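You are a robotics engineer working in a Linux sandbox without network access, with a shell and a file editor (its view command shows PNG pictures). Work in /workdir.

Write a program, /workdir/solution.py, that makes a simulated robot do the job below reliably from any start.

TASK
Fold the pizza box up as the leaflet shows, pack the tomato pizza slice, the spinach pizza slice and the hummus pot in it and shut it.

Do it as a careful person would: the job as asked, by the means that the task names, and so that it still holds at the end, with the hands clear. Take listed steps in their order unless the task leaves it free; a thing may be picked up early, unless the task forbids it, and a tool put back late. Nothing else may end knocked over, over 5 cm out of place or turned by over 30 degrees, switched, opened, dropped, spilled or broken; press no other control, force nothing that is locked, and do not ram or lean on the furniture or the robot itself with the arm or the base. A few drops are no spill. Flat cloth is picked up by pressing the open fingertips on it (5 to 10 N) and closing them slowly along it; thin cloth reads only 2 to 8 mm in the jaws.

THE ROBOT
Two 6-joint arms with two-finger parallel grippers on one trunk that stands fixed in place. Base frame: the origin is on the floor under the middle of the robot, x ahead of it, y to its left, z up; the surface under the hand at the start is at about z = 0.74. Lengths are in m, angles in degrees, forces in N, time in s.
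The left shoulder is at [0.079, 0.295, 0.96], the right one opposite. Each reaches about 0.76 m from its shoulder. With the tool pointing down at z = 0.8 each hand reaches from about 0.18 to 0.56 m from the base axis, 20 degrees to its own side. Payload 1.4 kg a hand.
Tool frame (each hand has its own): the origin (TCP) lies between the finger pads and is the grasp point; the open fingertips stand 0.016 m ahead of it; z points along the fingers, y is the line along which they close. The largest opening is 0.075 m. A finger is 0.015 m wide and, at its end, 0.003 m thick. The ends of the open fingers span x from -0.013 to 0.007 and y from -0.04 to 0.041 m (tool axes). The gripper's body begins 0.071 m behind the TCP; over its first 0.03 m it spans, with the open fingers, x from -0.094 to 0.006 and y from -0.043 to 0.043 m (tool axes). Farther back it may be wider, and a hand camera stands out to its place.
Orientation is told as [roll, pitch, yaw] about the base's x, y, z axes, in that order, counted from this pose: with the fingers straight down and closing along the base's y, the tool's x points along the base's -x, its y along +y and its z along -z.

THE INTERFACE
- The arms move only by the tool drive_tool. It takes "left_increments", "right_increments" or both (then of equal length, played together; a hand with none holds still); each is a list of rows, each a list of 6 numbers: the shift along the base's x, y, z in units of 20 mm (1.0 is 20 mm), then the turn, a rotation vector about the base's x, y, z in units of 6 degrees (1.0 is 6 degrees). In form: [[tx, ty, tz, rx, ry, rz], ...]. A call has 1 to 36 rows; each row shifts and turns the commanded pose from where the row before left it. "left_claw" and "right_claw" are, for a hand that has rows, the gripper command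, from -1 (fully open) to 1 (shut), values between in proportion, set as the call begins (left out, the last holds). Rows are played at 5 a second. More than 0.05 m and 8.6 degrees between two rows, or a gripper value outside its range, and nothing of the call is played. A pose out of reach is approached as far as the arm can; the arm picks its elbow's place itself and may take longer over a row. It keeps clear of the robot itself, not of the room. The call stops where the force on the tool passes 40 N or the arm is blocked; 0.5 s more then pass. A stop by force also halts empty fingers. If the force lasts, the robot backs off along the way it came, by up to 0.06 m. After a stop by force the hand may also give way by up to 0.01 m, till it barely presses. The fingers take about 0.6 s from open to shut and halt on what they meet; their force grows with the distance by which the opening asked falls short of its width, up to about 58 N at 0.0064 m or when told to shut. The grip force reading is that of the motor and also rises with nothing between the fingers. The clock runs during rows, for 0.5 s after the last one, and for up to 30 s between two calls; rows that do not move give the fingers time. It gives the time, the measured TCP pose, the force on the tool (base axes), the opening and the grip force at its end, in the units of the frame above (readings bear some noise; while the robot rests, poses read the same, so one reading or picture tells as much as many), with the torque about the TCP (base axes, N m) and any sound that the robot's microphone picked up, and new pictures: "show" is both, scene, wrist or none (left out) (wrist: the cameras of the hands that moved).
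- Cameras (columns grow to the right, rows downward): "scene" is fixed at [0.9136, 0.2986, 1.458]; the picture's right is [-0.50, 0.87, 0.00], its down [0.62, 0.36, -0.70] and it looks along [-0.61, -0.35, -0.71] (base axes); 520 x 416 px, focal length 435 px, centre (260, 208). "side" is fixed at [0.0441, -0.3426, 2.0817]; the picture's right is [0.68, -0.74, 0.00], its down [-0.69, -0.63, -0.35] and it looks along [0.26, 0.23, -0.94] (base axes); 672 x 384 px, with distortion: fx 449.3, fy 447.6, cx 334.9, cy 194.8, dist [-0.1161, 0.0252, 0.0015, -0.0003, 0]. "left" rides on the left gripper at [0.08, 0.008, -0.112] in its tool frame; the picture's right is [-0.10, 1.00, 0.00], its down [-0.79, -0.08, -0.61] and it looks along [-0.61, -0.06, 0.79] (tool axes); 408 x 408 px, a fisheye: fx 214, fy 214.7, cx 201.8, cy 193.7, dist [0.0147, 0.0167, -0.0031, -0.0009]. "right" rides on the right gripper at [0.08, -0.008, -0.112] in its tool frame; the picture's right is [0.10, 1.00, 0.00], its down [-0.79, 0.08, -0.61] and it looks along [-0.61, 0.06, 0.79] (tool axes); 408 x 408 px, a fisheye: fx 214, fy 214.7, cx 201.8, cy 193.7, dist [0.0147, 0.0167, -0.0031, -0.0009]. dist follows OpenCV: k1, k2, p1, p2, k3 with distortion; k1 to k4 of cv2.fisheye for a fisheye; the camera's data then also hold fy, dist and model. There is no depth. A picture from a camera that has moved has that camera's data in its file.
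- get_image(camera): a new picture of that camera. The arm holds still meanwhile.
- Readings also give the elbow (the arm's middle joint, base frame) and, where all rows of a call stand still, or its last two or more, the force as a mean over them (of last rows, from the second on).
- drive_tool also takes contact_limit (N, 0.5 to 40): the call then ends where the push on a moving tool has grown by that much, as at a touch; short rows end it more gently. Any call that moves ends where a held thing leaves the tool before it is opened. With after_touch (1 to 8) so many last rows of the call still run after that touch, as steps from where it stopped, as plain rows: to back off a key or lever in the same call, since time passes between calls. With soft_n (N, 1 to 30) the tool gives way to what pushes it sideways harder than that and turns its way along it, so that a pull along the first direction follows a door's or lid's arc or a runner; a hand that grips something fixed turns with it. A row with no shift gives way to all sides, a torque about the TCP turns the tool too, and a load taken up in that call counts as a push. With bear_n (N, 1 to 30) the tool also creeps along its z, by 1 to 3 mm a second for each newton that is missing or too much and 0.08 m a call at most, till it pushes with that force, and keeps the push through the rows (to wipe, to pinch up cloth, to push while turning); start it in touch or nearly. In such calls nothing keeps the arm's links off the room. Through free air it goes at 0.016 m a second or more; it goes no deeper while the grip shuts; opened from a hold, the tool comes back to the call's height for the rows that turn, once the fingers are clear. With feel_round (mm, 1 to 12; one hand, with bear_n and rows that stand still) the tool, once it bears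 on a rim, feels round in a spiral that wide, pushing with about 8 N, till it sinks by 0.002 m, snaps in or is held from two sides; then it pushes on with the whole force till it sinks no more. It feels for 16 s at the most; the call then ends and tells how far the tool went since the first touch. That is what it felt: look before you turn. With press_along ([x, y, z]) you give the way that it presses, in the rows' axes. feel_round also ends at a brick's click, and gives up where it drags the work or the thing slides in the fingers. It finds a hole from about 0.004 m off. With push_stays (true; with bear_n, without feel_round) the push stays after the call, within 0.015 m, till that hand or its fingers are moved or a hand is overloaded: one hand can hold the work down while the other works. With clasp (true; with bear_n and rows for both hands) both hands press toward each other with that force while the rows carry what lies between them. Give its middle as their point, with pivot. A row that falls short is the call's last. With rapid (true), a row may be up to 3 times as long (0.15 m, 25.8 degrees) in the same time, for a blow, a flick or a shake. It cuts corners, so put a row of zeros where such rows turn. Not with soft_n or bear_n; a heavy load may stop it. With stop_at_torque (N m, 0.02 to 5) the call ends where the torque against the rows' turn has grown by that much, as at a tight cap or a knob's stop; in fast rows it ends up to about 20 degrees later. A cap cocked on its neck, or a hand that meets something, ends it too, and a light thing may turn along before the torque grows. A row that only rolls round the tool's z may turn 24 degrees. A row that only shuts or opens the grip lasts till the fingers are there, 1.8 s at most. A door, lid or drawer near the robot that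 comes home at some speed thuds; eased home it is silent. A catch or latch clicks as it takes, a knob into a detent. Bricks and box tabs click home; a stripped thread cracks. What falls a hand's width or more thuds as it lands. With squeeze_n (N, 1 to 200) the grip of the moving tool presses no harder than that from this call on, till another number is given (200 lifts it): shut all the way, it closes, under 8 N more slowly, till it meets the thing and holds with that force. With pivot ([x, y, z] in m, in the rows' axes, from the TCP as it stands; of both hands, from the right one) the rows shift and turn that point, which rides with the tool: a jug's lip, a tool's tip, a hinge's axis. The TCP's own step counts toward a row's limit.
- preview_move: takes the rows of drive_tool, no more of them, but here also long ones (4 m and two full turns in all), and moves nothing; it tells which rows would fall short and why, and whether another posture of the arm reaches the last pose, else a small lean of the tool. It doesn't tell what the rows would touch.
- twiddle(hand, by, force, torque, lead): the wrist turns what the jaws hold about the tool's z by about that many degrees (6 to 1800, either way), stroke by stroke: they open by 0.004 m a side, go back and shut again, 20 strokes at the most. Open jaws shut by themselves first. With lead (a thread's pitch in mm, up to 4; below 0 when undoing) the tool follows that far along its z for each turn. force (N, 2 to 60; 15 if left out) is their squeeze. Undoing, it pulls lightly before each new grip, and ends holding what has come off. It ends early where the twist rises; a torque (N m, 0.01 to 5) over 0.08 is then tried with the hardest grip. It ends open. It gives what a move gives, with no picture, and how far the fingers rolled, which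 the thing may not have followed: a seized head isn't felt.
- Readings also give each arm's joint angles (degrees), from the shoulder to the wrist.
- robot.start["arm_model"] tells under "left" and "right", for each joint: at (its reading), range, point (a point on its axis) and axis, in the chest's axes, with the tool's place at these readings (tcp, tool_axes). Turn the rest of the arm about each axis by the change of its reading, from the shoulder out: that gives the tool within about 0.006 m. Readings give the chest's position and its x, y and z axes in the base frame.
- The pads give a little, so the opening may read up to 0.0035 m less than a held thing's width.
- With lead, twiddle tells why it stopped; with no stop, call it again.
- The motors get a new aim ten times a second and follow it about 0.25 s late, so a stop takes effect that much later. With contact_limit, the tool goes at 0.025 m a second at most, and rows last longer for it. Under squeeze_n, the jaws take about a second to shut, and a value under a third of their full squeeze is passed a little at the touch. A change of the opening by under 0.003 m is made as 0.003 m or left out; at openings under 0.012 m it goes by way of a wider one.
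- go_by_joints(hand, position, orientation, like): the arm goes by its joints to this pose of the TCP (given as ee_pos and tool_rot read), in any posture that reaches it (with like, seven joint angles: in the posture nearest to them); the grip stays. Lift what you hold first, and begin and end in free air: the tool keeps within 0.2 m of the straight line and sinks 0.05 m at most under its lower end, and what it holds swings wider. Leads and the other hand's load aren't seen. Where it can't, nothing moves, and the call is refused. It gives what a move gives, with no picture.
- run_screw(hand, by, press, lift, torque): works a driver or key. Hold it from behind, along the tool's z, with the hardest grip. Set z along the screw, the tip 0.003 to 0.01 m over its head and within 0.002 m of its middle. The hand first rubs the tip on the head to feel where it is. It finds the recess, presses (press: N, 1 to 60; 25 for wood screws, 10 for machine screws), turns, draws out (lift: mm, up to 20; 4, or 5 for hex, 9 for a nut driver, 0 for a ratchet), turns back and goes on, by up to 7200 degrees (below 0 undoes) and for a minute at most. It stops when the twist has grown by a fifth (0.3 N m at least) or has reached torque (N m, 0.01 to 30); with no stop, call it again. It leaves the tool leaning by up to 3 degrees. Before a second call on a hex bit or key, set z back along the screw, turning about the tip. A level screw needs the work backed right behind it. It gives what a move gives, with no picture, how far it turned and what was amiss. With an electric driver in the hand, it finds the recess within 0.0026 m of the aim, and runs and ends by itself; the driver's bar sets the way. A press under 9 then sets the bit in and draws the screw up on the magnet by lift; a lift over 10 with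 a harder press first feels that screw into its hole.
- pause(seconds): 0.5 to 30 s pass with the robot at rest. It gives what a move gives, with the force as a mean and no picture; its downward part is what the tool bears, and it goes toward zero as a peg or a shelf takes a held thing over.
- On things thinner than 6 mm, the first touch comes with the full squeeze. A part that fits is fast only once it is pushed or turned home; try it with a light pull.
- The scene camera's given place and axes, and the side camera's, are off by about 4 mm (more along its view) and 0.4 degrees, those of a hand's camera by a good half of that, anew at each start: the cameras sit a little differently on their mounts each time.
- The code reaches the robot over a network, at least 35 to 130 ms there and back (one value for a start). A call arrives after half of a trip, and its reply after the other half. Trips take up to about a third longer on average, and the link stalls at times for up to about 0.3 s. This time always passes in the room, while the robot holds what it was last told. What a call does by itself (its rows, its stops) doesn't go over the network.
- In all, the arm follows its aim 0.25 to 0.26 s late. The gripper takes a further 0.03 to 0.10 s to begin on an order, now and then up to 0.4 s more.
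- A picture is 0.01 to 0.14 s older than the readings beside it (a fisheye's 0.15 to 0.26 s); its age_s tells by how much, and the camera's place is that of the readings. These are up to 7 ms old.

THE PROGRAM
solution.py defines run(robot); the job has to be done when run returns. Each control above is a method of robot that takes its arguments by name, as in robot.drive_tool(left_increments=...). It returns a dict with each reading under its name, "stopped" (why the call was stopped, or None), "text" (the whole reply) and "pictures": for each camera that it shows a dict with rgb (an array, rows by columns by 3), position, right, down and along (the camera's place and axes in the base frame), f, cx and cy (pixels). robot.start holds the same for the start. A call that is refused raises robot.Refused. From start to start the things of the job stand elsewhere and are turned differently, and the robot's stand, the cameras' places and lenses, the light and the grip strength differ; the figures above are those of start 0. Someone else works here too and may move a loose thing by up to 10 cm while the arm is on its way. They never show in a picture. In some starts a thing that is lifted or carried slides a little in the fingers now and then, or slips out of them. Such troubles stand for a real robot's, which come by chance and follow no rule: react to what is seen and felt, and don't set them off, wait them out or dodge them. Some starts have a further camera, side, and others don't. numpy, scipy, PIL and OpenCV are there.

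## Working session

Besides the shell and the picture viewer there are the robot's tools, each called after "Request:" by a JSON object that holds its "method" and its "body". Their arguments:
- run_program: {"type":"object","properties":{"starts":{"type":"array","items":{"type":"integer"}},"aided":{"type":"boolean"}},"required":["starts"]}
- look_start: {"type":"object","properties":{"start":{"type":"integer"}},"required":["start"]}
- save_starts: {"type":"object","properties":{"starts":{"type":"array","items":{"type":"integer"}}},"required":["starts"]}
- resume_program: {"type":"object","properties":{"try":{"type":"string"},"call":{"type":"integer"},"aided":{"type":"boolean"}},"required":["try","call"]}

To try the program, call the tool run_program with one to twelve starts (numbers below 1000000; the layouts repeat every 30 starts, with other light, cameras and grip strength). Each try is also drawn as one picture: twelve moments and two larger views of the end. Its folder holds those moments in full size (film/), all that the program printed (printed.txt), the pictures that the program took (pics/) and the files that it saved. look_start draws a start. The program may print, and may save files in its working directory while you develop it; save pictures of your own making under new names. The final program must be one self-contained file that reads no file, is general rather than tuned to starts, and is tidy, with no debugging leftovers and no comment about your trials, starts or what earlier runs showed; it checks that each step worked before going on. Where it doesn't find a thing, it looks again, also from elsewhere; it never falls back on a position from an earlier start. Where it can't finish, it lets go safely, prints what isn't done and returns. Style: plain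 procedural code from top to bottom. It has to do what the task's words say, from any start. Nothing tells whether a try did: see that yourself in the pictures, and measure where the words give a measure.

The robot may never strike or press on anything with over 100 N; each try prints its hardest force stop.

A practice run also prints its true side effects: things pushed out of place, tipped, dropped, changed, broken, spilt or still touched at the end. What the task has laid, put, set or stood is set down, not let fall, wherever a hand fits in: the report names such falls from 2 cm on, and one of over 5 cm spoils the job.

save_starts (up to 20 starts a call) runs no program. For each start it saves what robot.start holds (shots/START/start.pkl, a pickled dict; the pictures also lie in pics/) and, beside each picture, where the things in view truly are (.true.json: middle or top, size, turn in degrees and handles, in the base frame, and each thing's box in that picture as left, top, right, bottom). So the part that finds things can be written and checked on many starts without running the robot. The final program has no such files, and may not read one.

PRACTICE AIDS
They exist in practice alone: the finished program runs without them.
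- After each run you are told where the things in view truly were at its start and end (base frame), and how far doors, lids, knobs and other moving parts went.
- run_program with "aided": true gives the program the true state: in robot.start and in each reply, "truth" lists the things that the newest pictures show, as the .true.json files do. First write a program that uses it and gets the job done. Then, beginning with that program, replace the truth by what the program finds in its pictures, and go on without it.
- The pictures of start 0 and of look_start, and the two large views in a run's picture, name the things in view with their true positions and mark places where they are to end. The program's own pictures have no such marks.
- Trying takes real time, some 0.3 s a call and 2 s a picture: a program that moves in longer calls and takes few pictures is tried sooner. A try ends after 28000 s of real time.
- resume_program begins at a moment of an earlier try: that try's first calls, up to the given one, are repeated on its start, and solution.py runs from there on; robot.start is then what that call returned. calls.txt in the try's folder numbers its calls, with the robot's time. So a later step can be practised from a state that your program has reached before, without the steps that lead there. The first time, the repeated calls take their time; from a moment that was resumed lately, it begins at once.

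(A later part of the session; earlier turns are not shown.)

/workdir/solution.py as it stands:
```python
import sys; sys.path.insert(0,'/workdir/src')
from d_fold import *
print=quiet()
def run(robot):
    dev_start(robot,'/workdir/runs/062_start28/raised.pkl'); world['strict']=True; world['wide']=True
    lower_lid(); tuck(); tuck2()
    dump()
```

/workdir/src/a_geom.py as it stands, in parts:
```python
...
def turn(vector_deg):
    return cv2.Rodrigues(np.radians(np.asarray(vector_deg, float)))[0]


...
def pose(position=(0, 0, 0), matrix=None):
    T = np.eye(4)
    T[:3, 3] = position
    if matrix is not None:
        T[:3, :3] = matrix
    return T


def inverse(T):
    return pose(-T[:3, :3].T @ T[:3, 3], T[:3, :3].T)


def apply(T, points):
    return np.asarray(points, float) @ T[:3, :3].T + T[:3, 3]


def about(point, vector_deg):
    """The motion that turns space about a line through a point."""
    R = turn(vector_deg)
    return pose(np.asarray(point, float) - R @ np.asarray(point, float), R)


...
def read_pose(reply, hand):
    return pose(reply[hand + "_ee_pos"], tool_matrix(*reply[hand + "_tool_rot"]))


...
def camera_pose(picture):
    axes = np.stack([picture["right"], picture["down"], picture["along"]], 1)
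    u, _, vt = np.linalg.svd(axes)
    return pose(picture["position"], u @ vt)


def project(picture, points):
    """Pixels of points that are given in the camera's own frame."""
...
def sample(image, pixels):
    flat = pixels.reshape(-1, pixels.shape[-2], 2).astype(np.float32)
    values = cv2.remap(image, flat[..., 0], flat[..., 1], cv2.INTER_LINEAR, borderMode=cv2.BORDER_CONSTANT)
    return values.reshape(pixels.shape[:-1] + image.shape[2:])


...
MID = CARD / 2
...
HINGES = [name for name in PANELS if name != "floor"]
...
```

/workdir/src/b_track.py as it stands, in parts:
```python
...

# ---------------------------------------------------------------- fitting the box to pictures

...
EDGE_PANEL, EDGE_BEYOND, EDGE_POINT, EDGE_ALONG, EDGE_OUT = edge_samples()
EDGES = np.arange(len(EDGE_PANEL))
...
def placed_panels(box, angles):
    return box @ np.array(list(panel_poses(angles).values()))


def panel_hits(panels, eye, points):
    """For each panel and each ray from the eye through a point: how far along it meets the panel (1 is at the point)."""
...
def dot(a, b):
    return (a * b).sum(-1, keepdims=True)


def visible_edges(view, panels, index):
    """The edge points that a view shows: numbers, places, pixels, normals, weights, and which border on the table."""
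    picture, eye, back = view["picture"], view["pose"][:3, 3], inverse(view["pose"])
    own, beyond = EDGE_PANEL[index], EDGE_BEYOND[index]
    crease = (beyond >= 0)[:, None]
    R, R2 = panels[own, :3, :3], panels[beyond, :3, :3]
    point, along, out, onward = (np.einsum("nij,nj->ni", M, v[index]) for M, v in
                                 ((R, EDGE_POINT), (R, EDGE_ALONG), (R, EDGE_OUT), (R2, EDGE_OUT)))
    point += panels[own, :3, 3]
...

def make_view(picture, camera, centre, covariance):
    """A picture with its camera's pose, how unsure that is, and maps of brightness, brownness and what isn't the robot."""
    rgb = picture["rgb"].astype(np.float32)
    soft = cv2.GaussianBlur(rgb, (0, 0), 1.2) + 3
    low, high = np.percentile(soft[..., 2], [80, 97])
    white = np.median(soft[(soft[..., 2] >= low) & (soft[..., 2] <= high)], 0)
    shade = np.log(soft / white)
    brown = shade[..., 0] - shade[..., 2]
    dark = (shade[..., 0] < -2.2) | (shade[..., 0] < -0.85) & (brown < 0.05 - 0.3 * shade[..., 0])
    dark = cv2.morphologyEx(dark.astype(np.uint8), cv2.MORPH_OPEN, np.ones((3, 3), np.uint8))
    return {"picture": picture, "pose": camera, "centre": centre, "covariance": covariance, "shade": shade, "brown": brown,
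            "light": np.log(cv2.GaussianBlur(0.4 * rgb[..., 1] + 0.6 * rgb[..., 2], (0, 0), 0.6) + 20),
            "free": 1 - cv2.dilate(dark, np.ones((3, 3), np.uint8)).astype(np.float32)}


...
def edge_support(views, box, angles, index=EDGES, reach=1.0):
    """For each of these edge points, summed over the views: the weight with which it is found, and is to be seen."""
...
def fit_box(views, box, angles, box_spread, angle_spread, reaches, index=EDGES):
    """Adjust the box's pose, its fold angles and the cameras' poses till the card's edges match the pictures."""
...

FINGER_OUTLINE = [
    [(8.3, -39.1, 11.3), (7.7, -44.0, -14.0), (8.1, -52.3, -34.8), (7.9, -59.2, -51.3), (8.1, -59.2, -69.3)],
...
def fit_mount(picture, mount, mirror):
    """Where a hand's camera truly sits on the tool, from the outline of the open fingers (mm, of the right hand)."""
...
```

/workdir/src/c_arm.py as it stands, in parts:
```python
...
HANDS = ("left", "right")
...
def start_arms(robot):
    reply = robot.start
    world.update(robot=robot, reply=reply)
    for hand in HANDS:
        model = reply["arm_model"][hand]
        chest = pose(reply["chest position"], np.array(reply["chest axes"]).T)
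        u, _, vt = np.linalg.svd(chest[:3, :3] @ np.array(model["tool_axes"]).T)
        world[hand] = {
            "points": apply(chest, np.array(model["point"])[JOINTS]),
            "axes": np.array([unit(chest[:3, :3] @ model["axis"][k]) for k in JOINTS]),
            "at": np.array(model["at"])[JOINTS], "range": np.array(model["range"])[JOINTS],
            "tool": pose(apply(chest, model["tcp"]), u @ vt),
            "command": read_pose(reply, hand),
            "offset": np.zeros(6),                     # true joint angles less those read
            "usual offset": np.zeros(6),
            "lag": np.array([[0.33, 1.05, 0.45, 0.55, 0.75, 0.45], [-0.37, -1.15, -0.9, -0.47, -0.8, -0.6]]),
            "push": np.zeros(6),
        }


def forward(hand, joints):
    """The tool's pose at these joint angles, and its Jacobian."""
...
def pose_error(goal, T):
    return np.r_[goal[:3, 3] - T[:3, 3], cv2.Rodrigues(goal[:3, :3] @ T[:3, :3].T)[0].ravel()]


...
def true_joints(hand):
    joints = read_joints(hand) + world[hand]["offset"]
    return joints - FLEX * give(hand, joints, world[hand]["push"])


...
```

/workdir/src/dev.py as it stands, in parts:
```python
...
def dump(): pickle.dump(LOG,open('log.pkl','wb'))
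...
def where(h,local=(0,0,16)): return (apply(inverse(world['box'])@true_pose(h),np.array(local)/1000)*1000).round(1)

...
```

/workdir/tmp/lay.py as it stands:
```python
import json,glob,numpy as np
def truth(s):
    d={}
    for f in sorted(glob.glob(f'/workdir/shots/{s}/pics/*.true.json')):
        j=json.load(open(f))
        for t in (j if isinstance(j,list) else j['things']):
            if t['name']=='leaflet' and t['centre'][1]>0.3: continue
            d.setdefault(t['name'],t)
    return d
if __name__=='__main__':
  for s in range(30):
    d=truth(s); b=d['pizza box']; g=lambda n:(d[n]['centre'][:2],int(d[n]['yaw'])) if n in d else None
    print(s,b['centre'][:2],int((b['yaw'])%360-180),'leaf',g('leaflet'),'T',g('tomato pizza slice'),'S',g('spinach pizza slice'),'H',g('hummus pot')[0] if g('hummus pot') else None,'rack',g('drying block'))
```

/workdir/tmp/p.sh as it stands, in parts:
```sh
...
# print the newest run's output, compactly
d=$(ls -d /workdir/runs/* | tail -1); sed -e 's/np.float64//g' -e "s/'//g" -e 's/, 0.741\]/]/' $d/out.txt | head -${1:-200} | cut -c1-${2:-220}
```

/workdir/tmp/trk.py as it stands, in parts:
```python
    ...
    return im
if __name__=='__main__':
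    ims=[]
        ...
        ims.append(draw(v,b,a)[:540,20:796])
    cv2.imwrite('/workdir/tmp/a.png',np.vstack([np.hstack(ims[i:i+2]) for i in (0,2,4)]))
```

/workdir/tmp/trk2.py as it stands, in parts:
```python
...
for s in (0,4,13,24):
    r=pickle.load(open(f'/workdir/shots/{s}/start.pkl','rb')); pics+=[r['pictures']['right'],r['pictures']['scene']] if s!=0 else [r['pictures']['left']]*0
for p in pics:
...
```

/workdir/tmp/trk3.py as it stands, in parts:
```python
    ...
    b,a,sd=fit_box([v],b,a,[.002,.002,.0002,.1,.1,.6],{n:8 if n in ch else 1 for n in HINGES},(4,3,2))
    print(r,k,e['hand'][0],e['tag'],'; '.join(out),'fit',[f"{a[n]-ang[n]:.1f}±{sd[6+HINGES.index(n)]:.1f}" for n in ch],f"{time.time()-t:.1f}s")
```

```bash
cd /workdir && python3 - <<'E'
s=open('src/b_track.py').read()
a=s.index('def visible_edges'); b=s.index('def make_view')
s=s[:a]+'''def edges_from(eye, panels, index):
    """The edge points in sight of an eye: numbers, places, directions, the way off the panel, which border on the table."""
    own, beyond = EDGE_PANEL[index], EDGE_BEYOND[index]
    crease = (beyond >= 0)[:, None]
    R, R2 = panels[own, :3, :3], panels[beyond, :3, :3]
    point, along, out, onward = (np.einsum("nij,nj->ni", M, v[index]) for M, v in
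                                 ((R, EDGE_POINT), (R, EDGE_ALONG), (R, EDGE_OUT), (R2, EDGE_OUT)))
    point += panels[own, :3, 3]
    sight = eye - point
    face, face2 = R[:, :, 2] * np.sign(dot(sight, R[:, :, 2])), R2[:, :, 2] * np.sign(dot(sight, R2[:, :, 2]))
    aside = np.cross(along, sight)
    aside *= np.sign(dot(aside, out)) / (np.sqrt(dot(aside, aside)) + 1e-12)
    both_faces = crease & (dot(aside, onward) > 0)
    near, far = (np.isinf(panel_hits(panels, eye, point + aside * d)).all(0) for d in (0.0025, 0.006))
    bare = near & far & ~both_faces[:, 0]
    cut = np.where(dot(sight, out) < 0, face, -face * bare[:, None])
    point += MID * np.where(both_faces, (face + face2) / np.maximum(1 + dot(face, face2), 1), np.where(crease, aside, cut))
    hits = panel_hits(panels, eye, point)
    hits[own, np.arange(len(own))] = hits[np.where(beyond < 0, own, beyond), np.arange(len(own))] = np.inf
    seen = (hits.min(0) > 1 - 0.002 / np.sqrt(dot(sight, sight))[:, 0]) & ((near == far) | both_faces[:, 0])
    return [a[seen] for a in (index, point, along, aside, bare)]


def visible_edges(view, panels, index):
    """The edge points within a picture: numbers, places, pixels, normals, weights, and which border on the table."""
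    picture = view["picture"]
    index, point, along, aside, bare = edges_from(view["pose"][:3, 3], panels, index)
    local = apply(inverse(view["pose"]), np.stack([point, point + along * 0.001, point + aside * 0.001]))
    pixel, ahead, beside = project(picture, local)
    tangent = ahead - pixel
    length = np.sqrt(dot(tangent, tangent)) + 1e-9
    normal = tangent[:, ::-1] * [1, -1] / length
    normal *= np.where(dot(normal, beside - pixel) < 0, -1, 1)
    seen = (pixel > 4).all(1) & (pixel < np.array(picture["rgb"].shape[1::-1]) - 5).all(1) & (local[0, :, 2] > 0.01)
    return [a[seen] for a in (index, point, pixel, normal, np.minimum(1.0, length[:, 0] * 1.5), bare)]


'''+s[b:]
s=s.replace('''FINGER_OUTLINE = [''','''def seen_at(view, image, points):
    return sample(image, project(view["picture"], apply(inverse(view["pose"]), points)))


def search_box(views, box, angles, reach, spin):
    """The place on the table, within a reach and a turn of this one, where the box's outline best parts card from table."""
    probes = []
    for view in views:
        _, point, _, aside, bare = edges_from(view["pose"][:3, 3], placed_panels(box, angles), EDGES[::3])
        level = aside[bare] * [1, 1, 0]
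        card = np.clip((view["brown"] - 0.14) / 0.16, 0, 1)
        probes.append((view, point[bare] - box[:3, 3], level / (np.sqrt(dot(level, level)) + 1e-9),
                       card * view["free"], (1 - card) * view["free"]))

    def best_of(centre, reach, spin, step, count):
        shifts = np.arange(-reach, reach + 1e-6, step)
        shifts = np.stack(np.meshgrid(centre[0] + shifts, centre[1] + shifts, [0.0]), -1).reshape(-1, 1, 3)
        found = []
        for angle in centre[2] + np.arange(-spin, spin + 1e-6, step * 360):
            R, score = turn([0, 0, angle]), 0
            for view, point, out, card, table in probes:
                at, off = box[:3, 3] + shifts + point @ R.T, out @ R.T * (0.004 + 0.55 * step)
                score = score + (seen_at(view, card, at - off) * seen_at(view, table, at + off)).sum(1)
            found.append((score.max(), *shifts[score.argmax(), 0, :2], angle))
        return sorted(found, reverse=True)[:count]

    _, x, y, angle = max(best_of(guess[1:], 0.018, 8.64, 0.006, 1)[0] for guess in best_of((0, 0, 0), reach, spin, 0.02, 5))
    return pose([x, y, 0]) @ about(box[:3, 3], [0, 0, angle]) @ box


FINGER_OUTLINE = [''')
open('src/b_track.py','w').write(s)
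E
cat > tmp/init.py <<'E'
from trk import *
from c_arm import *
import json
from lay import truth
class Rb: pass
FLAT={n:0. for n in HINGES}
def views_of(s):
    r=Rb(); r.start=pickle.load(open(f'/workdir/shots/{s}/start.pkl','rb')); start_arms(r); V={}
    for c,p in r.start['pictures'].items():
        if c in HANDS:
            T,J=forward(c,true_joints(c)); A=J*np.r_[[np.pi/180]*3,[1]*3][:,None]
            M,q=fit_mount(p,inverse(read_pose(r.start,c))@camera_pose(p),1 if c=='right' else -1)
            V[c]=make_view(p,T@M,T[:3,3],A@np.diag((3*np.array([.3,.5,.5,.8,.8,.8]))**2)@A.T+np.diag([1e-3]*3+[.1]*3)**2)
        else: V[c]=make_view(p,camera_pose(p),np.array(p['position']),np.diag([.004]*3+[.35]*3)**2)
    return V
def ortho(v,z=0.74,x=(0.1,0.9),y=(-0.7,0.45),res=0.003):
    Y,X=np.meshgrid(np.arange(y[1],y[0],-res),np.arange(x[1],x[0],-res)); return seen_at(v,v['picture']['rgb'],np.stack([X,Y,X*0+z],-1))[...,::-1].copy()
if __name__=='__main__':
  ims=[]
  for s in range(30):
    V=views_of(s); b=truth(s)['pizza box']; B=pose([*b['centre'][:2],0.74],turn([0,0,b['yaw']-180])); t=time.time()
    out=[]
    for use in (['scene'],):
        vs=[V[c] for c in use]
        b1=search_box(vs,pose([.44,-.12,.74]),FLAT,0.26,180); e1=pose_error(b1,B)
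        b2,a,sd=fit_box(vs,b1,FLAT,[.01,.01,.0002,.05,.05,3],{n:.2 for n in HINGES},(6,4,3,2)); e2=pose_error(b2,B); f,d=edge_support(vs,b2,a)
        out.append(f"{e1[:2]*1000} {np.degrees(e1[5]):.1f} -> {e2[:2]*1000} {np.degrees(e2[5]):.1f} {f.sum():.0f}/{d.sum():.0f}")
    print(s,*out,f'{time.time()-t:.1f}s')
    im=ortho(V['side']); cv2.putText(im,str(s),(3,14),0,.5,(0,0,255),1)
    for x in (.6,.7): cv2.line(im,(0,int((.9-x)/.003)),(400,int((.9-x)/.003)),(255,0,0),1)
    ims.append(im)
  cv2.imwrite('/workdir/tmp/a.png',np.vstack([np.hstack(ims[i:i+5]) for i in range(0,30,5)]))
E
cd tmp && python3 init.py
```

```text
0 [ -8. -10.] -0.5 -> [-1.7 -3.1] 0.1 270/298 0.4s
1 [  2. -12.] 0.2 -> [ 7. -2.] 0.3 266/286 0.3s
2 [-1. -8.] -0.7 -> [-3.9 -3.5] -0.8 234/257 0.3s
3 [  7. -10.] -0.0 -> [ 8.  -3.4] 0.1 242/255 0.2s
4 [-9.  3.] -1.1 -> [-9.  -1.8] -0.5 307/328 0.3s
5 [3. 9.] -0.1 -> [6.2 9.3] -0.2 313/323 0.3s
6 [-1.  1.] -0.3 -> [1.1 2.5] -0.2 256/308 0.3s
7 [7. 5.] 0.6 -> [4.3 8.2] 0.6 281/309 0.3s
8 [ 4. -3.] 0.9 -> [ 4.3 -2.9] 0.7 184/225 0.3s
9 [ 2. -2.] -0.5 -> [4.4 8.1] -0.6 268/299 0.2s
10 [ -4. -19.] 0.0 -> [-5.3 -7.7] -0.3 123/130 0.3s
11 [  1. -10.] 0.4 -> [ 5.8 -1.3] 0.4 302/344 0.3s
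12 [-5.  6.] -0.6 -> [-8.8  4.7] -0.3 353/369 0.3s
13 [-2. 12.] -1.1 -> [0.8 3.7] -0.1 252/266 0.4s
14 [-9. -5.] 0.1 -> [-5.9 -1.3] 0.1 236/286 0.3s
15 [ 3. -0.] -0.6 -> [-1.9  1. ] -0.4 384/405 0.3s
16 [-0. -1.] 0.1 -> [1.6 4.3] -0.2 232/245 0.3s
17 [ 6. -3.] 0.4 -> [ 3.9 -5.4] 0.2 301/312 0.3s
18 [-4.  8.] -0.5 -> [-3.3  4.1] -0.6 217/229 0.3s
19 [11. -8.] 0.0 -> [8.8 1.6] -0.1 179/197 0.3s
20 [  1. -11.] 0.2 -> [-4.  -5.2] 0.4 315/332 0.3s
21 [9. 3.] 0.3 -> [-1.8  0.7] -0.1 273/298 0.4s
22 [-5. -0.] -0.2 -> [-2.6  1.2] -0.3 390/422 0.4s
23 [-2.  4.] 0.2 -> [-3.4  3.6] 0.4 204/253 0.3s
24 [-9.  2.] -0.4 -> [0.9 1.9] 0.3 329/374 0.3s
25 [16. -5.] 0.3 -> [1.7 2.9] 0.4 215/226 0.3s
26 [6. 9.] 0.2 -> [8.9 6.2] 0.2 202/217 0.3s
27 [ -5. -22.] -1.0 -> [-1.3 -2.1] -0.6 279/299 0.3s
28 [ 1. 10.] 0.3 -> [-3.7  8.5] 0.1 290/305 0.3s
29 [ 14. -18.] 0.2 -> [ 6.9 -1.4] -0.1 248/305 0.3s
```

View /workdir/tmp/a.png

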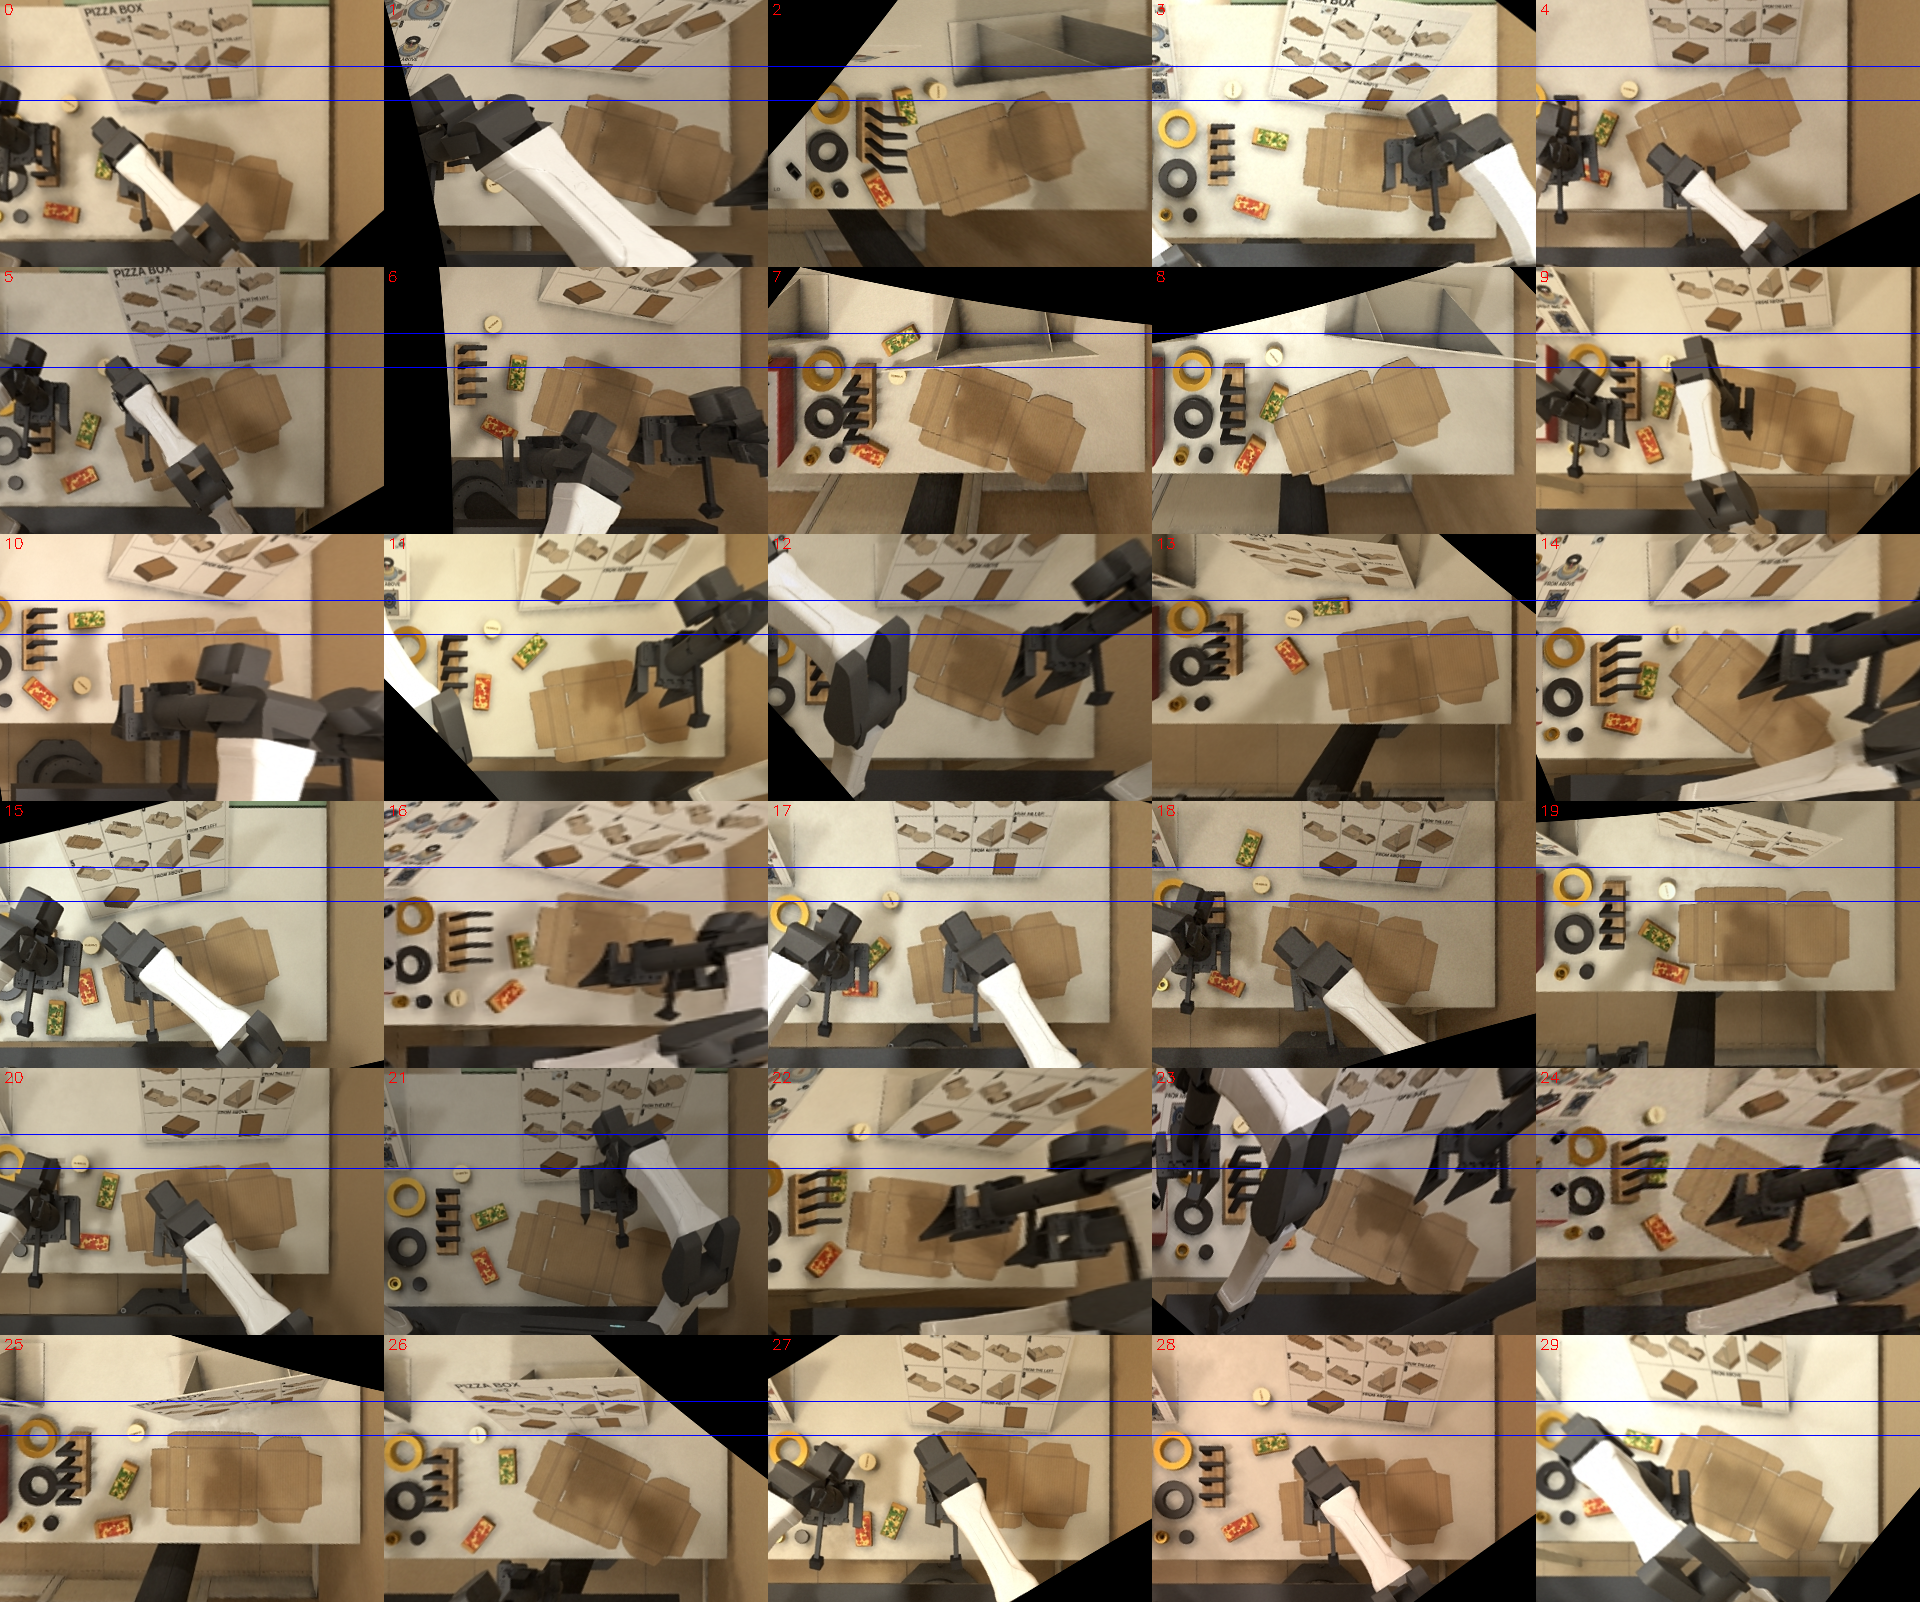

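```bash
cd /workdir/runs && for r in 040 043 044 045 046; do echo "== $r"; sed -n '4,$p' ${r}_start28/solution.py | cut -c1-260; sed -e 's/np.float64//g' -e "s/'//g" ${r}_start28/out.txt | grep -v '^look  ' | sed -E -e 's/ +/ /g' -e 's/\[0\.[0-9]+, -0\.[0-9]+\] 1[0-9.]+//' -e 's/ F \[[^]]*\]$//' | cut -c1-170 | tail -32; done
```

```text
== 040
def run(robot):
    dev_start(robot,'/workdir/runs/038_start28/prefront.pkl')
    front(upto=5)
    ways('left',[(168,39.5,30,0,-2,0),(152,56,30,0,-2.5,0),(130,70,30,0,-2.5,0),(105,79,30,0,-2.5,-.5),(85,81,30,0,-2.5,-1)],tol=6)
    follow('left',[FG(v,z,30,0) for v,z in((95,84),(110,88),(125,92),(140,96),(150,100))]); look('left',tag='scooped')
    save('scooped')
    prebend()
    save('prebent')
    dump()
down [ -6.5 196.4 3.3] {} [0.393, -0.13] -172.0 w 0.0 g 42.9
aim [183. 3.] at [ -5.8 186.2 3.2] F [ 0. -1.7 -0.6] {} [0.393, -0.13] -172.0 w 0.0 g 43.1
aim [179. 15.] at [ -5.3 184.5 11.3] F [-0.1 -2.7 -0.4] {top: 1, inner: 15} [0.393, -0.13] -172.0 w 0.0 g 43.3
aim [174. 29.] at [ -5.6 178.7 27.2] F [-0.1 -3.9 -0.7] {front: 3, top: 6, inner: 24} [0.393, -0.13] -172.0 w 0.0 g 42.8
aim [168. 39.5] at [ -5.3 170.6 39.1] F [-0.1 -4.6 -1. ] {front: 5, top: 10, inner: 32} [0.393, -0.13] -172.0 w 0.0 g 42.9
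aim [152. 56.] at [ -4.9 156.5 55.1] F [-0. -2.5 0. ] {front: 12, top: 14, inner: 40} [0.393, -0.13] -172.0 w 0.0 g 42.3
aim [130. 70.] at [ -5.1 128.1 72.6] F [-0.1 -3.2 -0.4] {front: 35, inner: 43} [0.393, -0.13] -172.0 w 0.0 g 43.4
aim [105. 79.] at [ -4.3 100.1 82.1] F [-0. -3.2 -1.2] {ns: 86, nfe: 86, front: 63, top: 9, inner: 35, fs: 82, ffe: 84} [0.393, -0.13] -172.0 w 0.0 g 42.6
aim [85. 81.] at [-5.1 83.7 79.5] F [ 0. -2.7 -1.7] {nfe: 88, front: 79, top: 7, inner: 31, ffe: 87} [0.393, -0.13] -172.0 w 0.0 g 42.6
look scooped left 140 / 164 corr [-2.3 0.2 -0.2] tips [[-8.3, 151.1, 101.1], [-8.3, 151.1, 101.1]] {nfe: 82, front: 38, top: 1, inner: 21, ffe: 78} [0.393, -0.13, 0.741] 
saved scooped at call 355
in [120.3 31.4] [ -4.7 121.4 30.9] {} [0.393, -0.13] -172.0 w 36.0 g 0.1
clamped [ -4.3 116. 37. ] {front: 47, top: 9, inner: 5} [0.393, -0.13] -172.0 w 2.6 g 55.7
bend at [ -4.5 112.9 39.6] err [ -0.5 12.6 -16.6] F [ 0.2 1.9 -4.9] {ns: 85, nfe: 84, front: 56, top: 11, fs: 80, ffe: 81} [0.393, -0.13] -172.0 w 2.6 g 56.3
bend at [ -4.3 115.6 38. ] err [ -0.7 13.4 -24.3] F [ 0.4 1.5 -7.8] {nfe: 83, front: 48, top: 37, inner: 3, ffe: 79} [0.393, -0.13] -172.0 w 2.9 g 56.5
bend at [ -4.3 133. 5.1] err [-0.7 -2.5 -1.2] F [ 0.3 0.1 -8.2] {front: 0, top: 102, inner: 0} [0.393, -0.13] -172.0 w 2.6 g 55.1
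back at [ -4. 132.8 18.2] err [-1. -5.6 1.1] F [-0.1 0. -0.8] {front: 12, top: 84, inner: 4} [0.393, -0.13] -172.0 w 2.3 g 55.8
back at [ -4.2 124.7 34.4] err [-0.8 -5.6 -1.6] F [-0.2 -1.7 1. ] {front: 33, top: 60} [0.393, -0.13] -172.0 w 2.3 g 55.8
open [ -6.3 114.6 33.4] {front: 24, top: 55, inner: 12} [0.393, -0.13] -172.0 w 36.2 g 0.0
look prebent left 59 / 108 corr [ 1.2 -1.1 -2. ] tips [[-5.1, 94.8, 100.5], [-5.5, 130.8, 103.9]] {front: 23, top: 53} [0.393, -0.13, 0.741] -172.0 0 F [-6.5, 7.1, -2.5] 
saved prebent at call 375
== 043
def run(robot):
    dev_start(robot,'/workdir/runs/042_start28/rolled.pkl')
    roll()
    save('rolled')
    dump()
beside [ -6. 117.6 31.7] {ns: 89, nfe: 87, front: 52, top: 54, nbe: 82, inner: 15, fs: 87, fbe: 82, ffe: 85, fw: 13, nw: 12, flap: 16} [0.393, -0.131] -172.0 w 75.1 g 0.0
aim [103. 36. 40. 75.] [ -4.3 102.2 39.9] {nfe: 88, front: 65, ffe: 86} [0.393, -0.131] -172.0 w 75.1 g 0.0
aim [97. 39. 40. 75.] [-4.3 91.9 43.3] {nfe: 89, front: 80, fs: 86, ffe: 88} [0.393, -0.131] -172.0 w 75.1 g 0.2
aim [90. 42. 40. 75.] [-4.3 86.1 44.9] {front: 88, ffe: 90} [0.393, -0.131] -172.0 w 75.1 g 0.1
aim [82. 42. 40. 75.] [-4.5 83.5 45.1] {nfe: 90, front: 90, top: 53, ffe: 93} [0.393, -0.131] -172.0 w 75.1 g 0.2
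aim [83. 42. 40. 50.] [-4.5 83.2 44.6] {nfe: 94} [0.393, -0.132] -172.0 w 50.2 g 1.5
aim [83. 41. 20. 44.] [-4.3 82.8 43.6] {top: 66, inner: 18, ffe: 95} [0.393, -0.132] -172.0 w 44.7 g 1.4
aim [83. 40. 2. 41.] [-3.7 82.1 43.3] {top: 80, inner: 26, fs: 88} [0.393, -0.132] -172.0 w 40.9 g 2.2
aim [83. 30. 0. 36.] [-3.9 82.8 26.6] {ns: 90, nfe: 93, top: 98, inner: 35, fs: 90, ffe: 93} [0.393, -0.132] -172.0 w 36.2 g 1.7
aim [83. 22. 0. 29.] [-2.7 83.7 18. ] {nfe: 91, inner: 52, ffe: 91} [0.393, -0.132] -172.0 w 29.3 g 3.1
aim [83. 17. 0. 22.] [-2.2 84.6 17.4] {nfe: 90, front: 89, top: 96, inner: 62, ffe: 90} [0.393, -0.132] -172.0 w 22.9 g 10.5
saved straddled at call 430
closed [-2.9 86.4 18. ] {} [0.393, -0.132] -172.0 w 22.3 g 14.4
pressed [-2.4 86.1 16.4] {top: 95, inner: 65} [0.393, -0.132] -172.0 w 21.7 g 20.8
opened [-1.7 88.9 17.8] {front: 88, top: 92, inner: 56} [0.393, -0.132] -172.0 w 35.4 g 0.6
look rolled left 31 / 58 corr [0. 0. 0.] tips [[-0.0, 58.1, 103.4], [-0.1, 93.5, 102.6]] {nfe: 88, front: 52, top: 56, inner: 37, fs: 87, ffe: 85} [0.393, -0.132, 0.741] 
saved rolled at call 439
== 044
def run(robot):
    dev_start(robot,'/workdir/runs/043_start28/straddled.pkl')
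    hand='left'; u=-5
    def st(tag): peek(hand, f"{tag} {where(hand)} {sounds()}")
    T = tp((u, 76, where(hand)[2]), RM(0))
    for sq in (20,28,36,46,58):
        follow(hand, [T] * 6, opening=0, squeeze_n=sq, push=[0, 0, 0]); print(world['reply']['text'][-200:] if 'lick' in world['reply']['text'] else ''); st(f"closed {sq}")
        if world['reply']['left_opening']<0.0105: break
    follow(hand, [tp((u, 78, where(hand)[2]), RM(0))] * 5, opening=0, squeeze_n=15, push=[0, 0, -10]); st("pressed")
    T = true_pose(hand)
    follow(hand, [T] * 4); follow(hand, [T] * 4, opening=0.035, squeeze_n=200); st("opened")
    move(hand, pose([0, 0, 0.08]) @ T); look(hand, tag="rolled")
    save('rolled')
    dump()

closed 20 [-2.9 74. 18.8] {ns: 90, nfe: 90, front: 89, top: 95, nbe: 82, inner: 65, fs: 90, fbe: 82, ffe: 90, fw: 13, nw: 12, flap: 16} [0.393, -0.132] -172.0 w 22.0 g 16

closed 28 [-3.8 74.2 18.8] {top: 87, inner: 75} [0.393, -0.132] -172.0 w 20.3 g 23.5

closed 36 [-3.9 79.2 19. ] {front: 90, top: 73, inner: 107, fs: 89} [0.393, -0.132] -172.0 w 9.3 g 28.4
pressed [-3.7 80. 17.2] {} [0.393, -0.132] -172.0 w 9.0 g 17.9
opened [-4.2 80.6 16.2] {top: 77, inner: 102} [0.393, -0.132] -172.0 w 35.1 g 0.0
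look rolled left 37 / 60 corr [0. 0. 0.] tips [[-3.1, 65.0, 97.7], [-3.1, 100.1, 98.0]] {} [0.393, -0.132, 0.741] -172.0 0 F [-0.7, 0.4, -2.4] g 0.0
saved rolled at call 443
== 045
def run(robot):
    dev_start(robot,'/workdir/runs/044_start28/rolled.pkl')
    hand='left'; u=-5
    def st(tag): print([l for l in world['reply']['text'].split('\n') if not l.startswith(('left','right','chest','t:'))]); peek(hand, f"{tag} {where(hand)} {sounds()}")
    G=lambda z: tp((u,77.5,z),RM(0))
    move(hand,G(66),opening=0,squeeze_n=200); settle(hand,G(58)); st('above')
    move(hand,G(53),step=0.003,push=[0,0,0])
    for f in (5,10,15,20,25):
        follow(hand,[G(52)]*5,push=[0,0,-f]); st(f'press {f}')
    T = true_pose(hand)
    follow(hand, [T] * 4); st('eased')
    move(hand, pose([0, 0, 0.06]) @ T); look(hand, tag="rolled")
    print([ (t['name'],t) for t in world['reply']['truth'] if 'top' in t['name'] or 'inner' in t['name'] or 'tab' in t['name']])
    save('rolled')
    dump()
[]
above [-3.8 76.8 59.8] {ns: 90, nfe: 90, front: 90, top: 78, nbe: 82, inner: 101, fs: 89, fbe: 82, ffe: 90, fw: 13, nw: 12, flap: 16} [0.393, -0.132] -172.0 w 0.0 g 43.0
[heard: click, click]
press 5 [-3.4 77.3 54.8] [heard: click, click] {top: 80, inner: 98} [0.393, -0.132] -172.0 w 0.0 g 43.1
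[]
press 10 [-3.4 77.7 53.7] {} [0.393, -0.132] -172.0 w 0.0 g 43.0
[]
press 15 [-2.6 78.3 52.5] {top: 84, inner: 95} [0.393, -0.132] -172.0 w 0.0 g 42.5
[]
press 20 [-3.5 77.9 51. ] {top: 90, inner: 90} [0.393, -0.132] -172.0 w 0.0 g 43.0
[]
press 25 [-3.9 79. 48.2] {top: 94, inner: 85, fs: 90} [0.393, -0.132] -172.0 w 0.0 g 43.7
[]
eased [-3.2 77.1 54.1] {} [0.393, -0.132] -172.0 w 0.0 g 43.2
look rolled left 24 / 50 corr [0. 0. 0.] tips [[-3.5, 81.1, 106.0], [-3.5, 81.1, 106.0]] {} [0.393, -0.132, 0.741] -172.0 0 F [-9.7, 9.1, -1.1] g 42.8
[(pizza box wall top, {name: pizza box wall top, centre: [0.382, -0.054, 0.79], moves: turns, axis: [0.99, 0.14, 0.0], pivot: [0.382, -0.051, 0.79], now: 94.4, shut_open:
saved rolled at call 464
== 046
def run(robot):
    dev_start(robot,'/workdir/runs/045_start28/rolled.pkl')
    move('left',tp((-20,200,170),RM(0)))
    unhold('right',110)
    move('right',tp((60,-200,110),RM(90))); save('free')
    stroke('right','far wing',-220,90,40.6,150)
    save('wing1')
    dump()
saved free at call 468
pinned pin [-33.4 2.6 0.5] {} [0.393, -0.132] -172.0 w 74.5 g 0.1
a 21 lean 5 w 70.2 pin [-33.1 1.1 -0.1] {fw: 22} [0.394, -0.132] -172.0 w 71.9 g 1.6
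a 32 lean 11 w 68.5 pin [-32.5 1.7 -0.3] {fw: 31} [0.394, -0.132] -172.0 w 69.0 g 0.4
a 43 lean 17 w 66.2 pin [-31.7 2. -0.2] {fw: 36} [0.393, -0.132] -172.0 w 66.1 g 0.1
a 54 lean 23 w 63.3 pin [-32.1 3. -0.6] {fw: 17} [0.392, -0.131] -172.0 w 62.6 g 0.0
a 65 lean 29 w 59.8 pin [-33. 3.2 -0.9] {} [0.392, -0.131] -172.0 w 58.9 g 0.0
a 76 lean 35 w 55.8 pin [-33.6 3.5 -1. ] {} [0.393, -0.131] -172.0 w 55.4 g 0.1
a 87 lean 36 w 50.4 pin [-33.4 3.6 -1.1] {} [0.392, -0.131] -172.0 w 51.6 g 0.0
a 98 lean 36 w 43.9 pin [-33.7 3.9 -0.8] {} [0.392, -0.131] -172.0 w 44.1 g 0.1
a 109 lean 36 w 36.7 pin [-34.4 4.4 -0.9] {} [0.392, -0.131] -172.0 w 36.8 g 0.1
a 120 lean 36 w 29.0 pin [-34.6 4.7 -1. ] {} [0.391, -0.131] -172.0 w 29.6 g 0.0
a 131 lean 36 w 23.0 pin [-34.9 4.8 -0.9] {} [0.391, -0.131] -172.0 w 22.3 g 0.0
a 142 lean 36 w 19.5 pin [-35.9 5. -1.9] {} [0.391, -0.131] -172.0 w 18.6 g 0.1
a 150 lean 36 w 16.7 pin [-34.1 4.7 -0.9] {} [0.391, -0.13] -172.0 w 14.8 g 0.0
opened pin [-27.9 2.1 11.6] {} [0.39, -0.131] -172.0 w 62.6 g 0.2
look stroked right 131 / 171 corr [ 0.4 -1.8 -0.3] tips [[123.4, -223.4, 79.9], [60.8, -223.4, 81.5]] {} [0.39, -0.131, 0.742] -172.0 0 F [-9.8, -1.3, 0.4] g 0.0
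saved wing1 at call 506
```

```bash
cd /workdir/tmp && cat > food0.py <<'E'
from init import *
rows=[];S={}
for s in range(30):
    V=views_of(s); tr=truth(s); b=tr['pizza box']; B=pose([*b['centre'][:2],0.74],turn([0,0,b['yaw']-180]))
    if s<3 or s==29: print(b['centre'][2],end=' ')
    assert abs(b['centre'][2]-0.741)<1e-4
    for c,v in V.items():
        b1=search_box([v],B,FLAT,0.06,8) if c in HANDS else B
        v['pose']=B@inverse(b1)@v['pose']
        fit_box([v],B,FLAT,[1e-4]*3+[.01]*3,{n:.2 for n in HINGES},(10,6,4,3,2))
    S[s]=({c:{k:x for k,x in v.items() if k in('picture','pose','centre','covariance')} for c,v in V.items()},tr)
    if s%3==1:
        row=[]
        for n in ('tomato pizza slice','spinach pizza slice','hummus pot'):
            t=tr[n]; T=pose([*t['centre'][:2],t['foot_top_z'][1]],turn([0,0,t['yaw']]))
            X,Y=np.meshgrid(np.arange(-.045,.045,.0008),np.arange(-.065,.065,.0008))
            for c in ('scene','left'): row.append(seen_at(V[c],V[c]['picture']['rgb'],apply(T,np.stack([X,Y,X*0],-1)))[...,::-1])
        rows.append(np.hstack(row))
pickle.dump(S,open('views.pkl','wb'))
cv2.imwrite('a.png',np.hstack([np.vstack(rows[:5]),np.vstack(rows[5:])]))
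E
python3 food0.py
```

```text
0.741 0.741 0.741 0.741 
```

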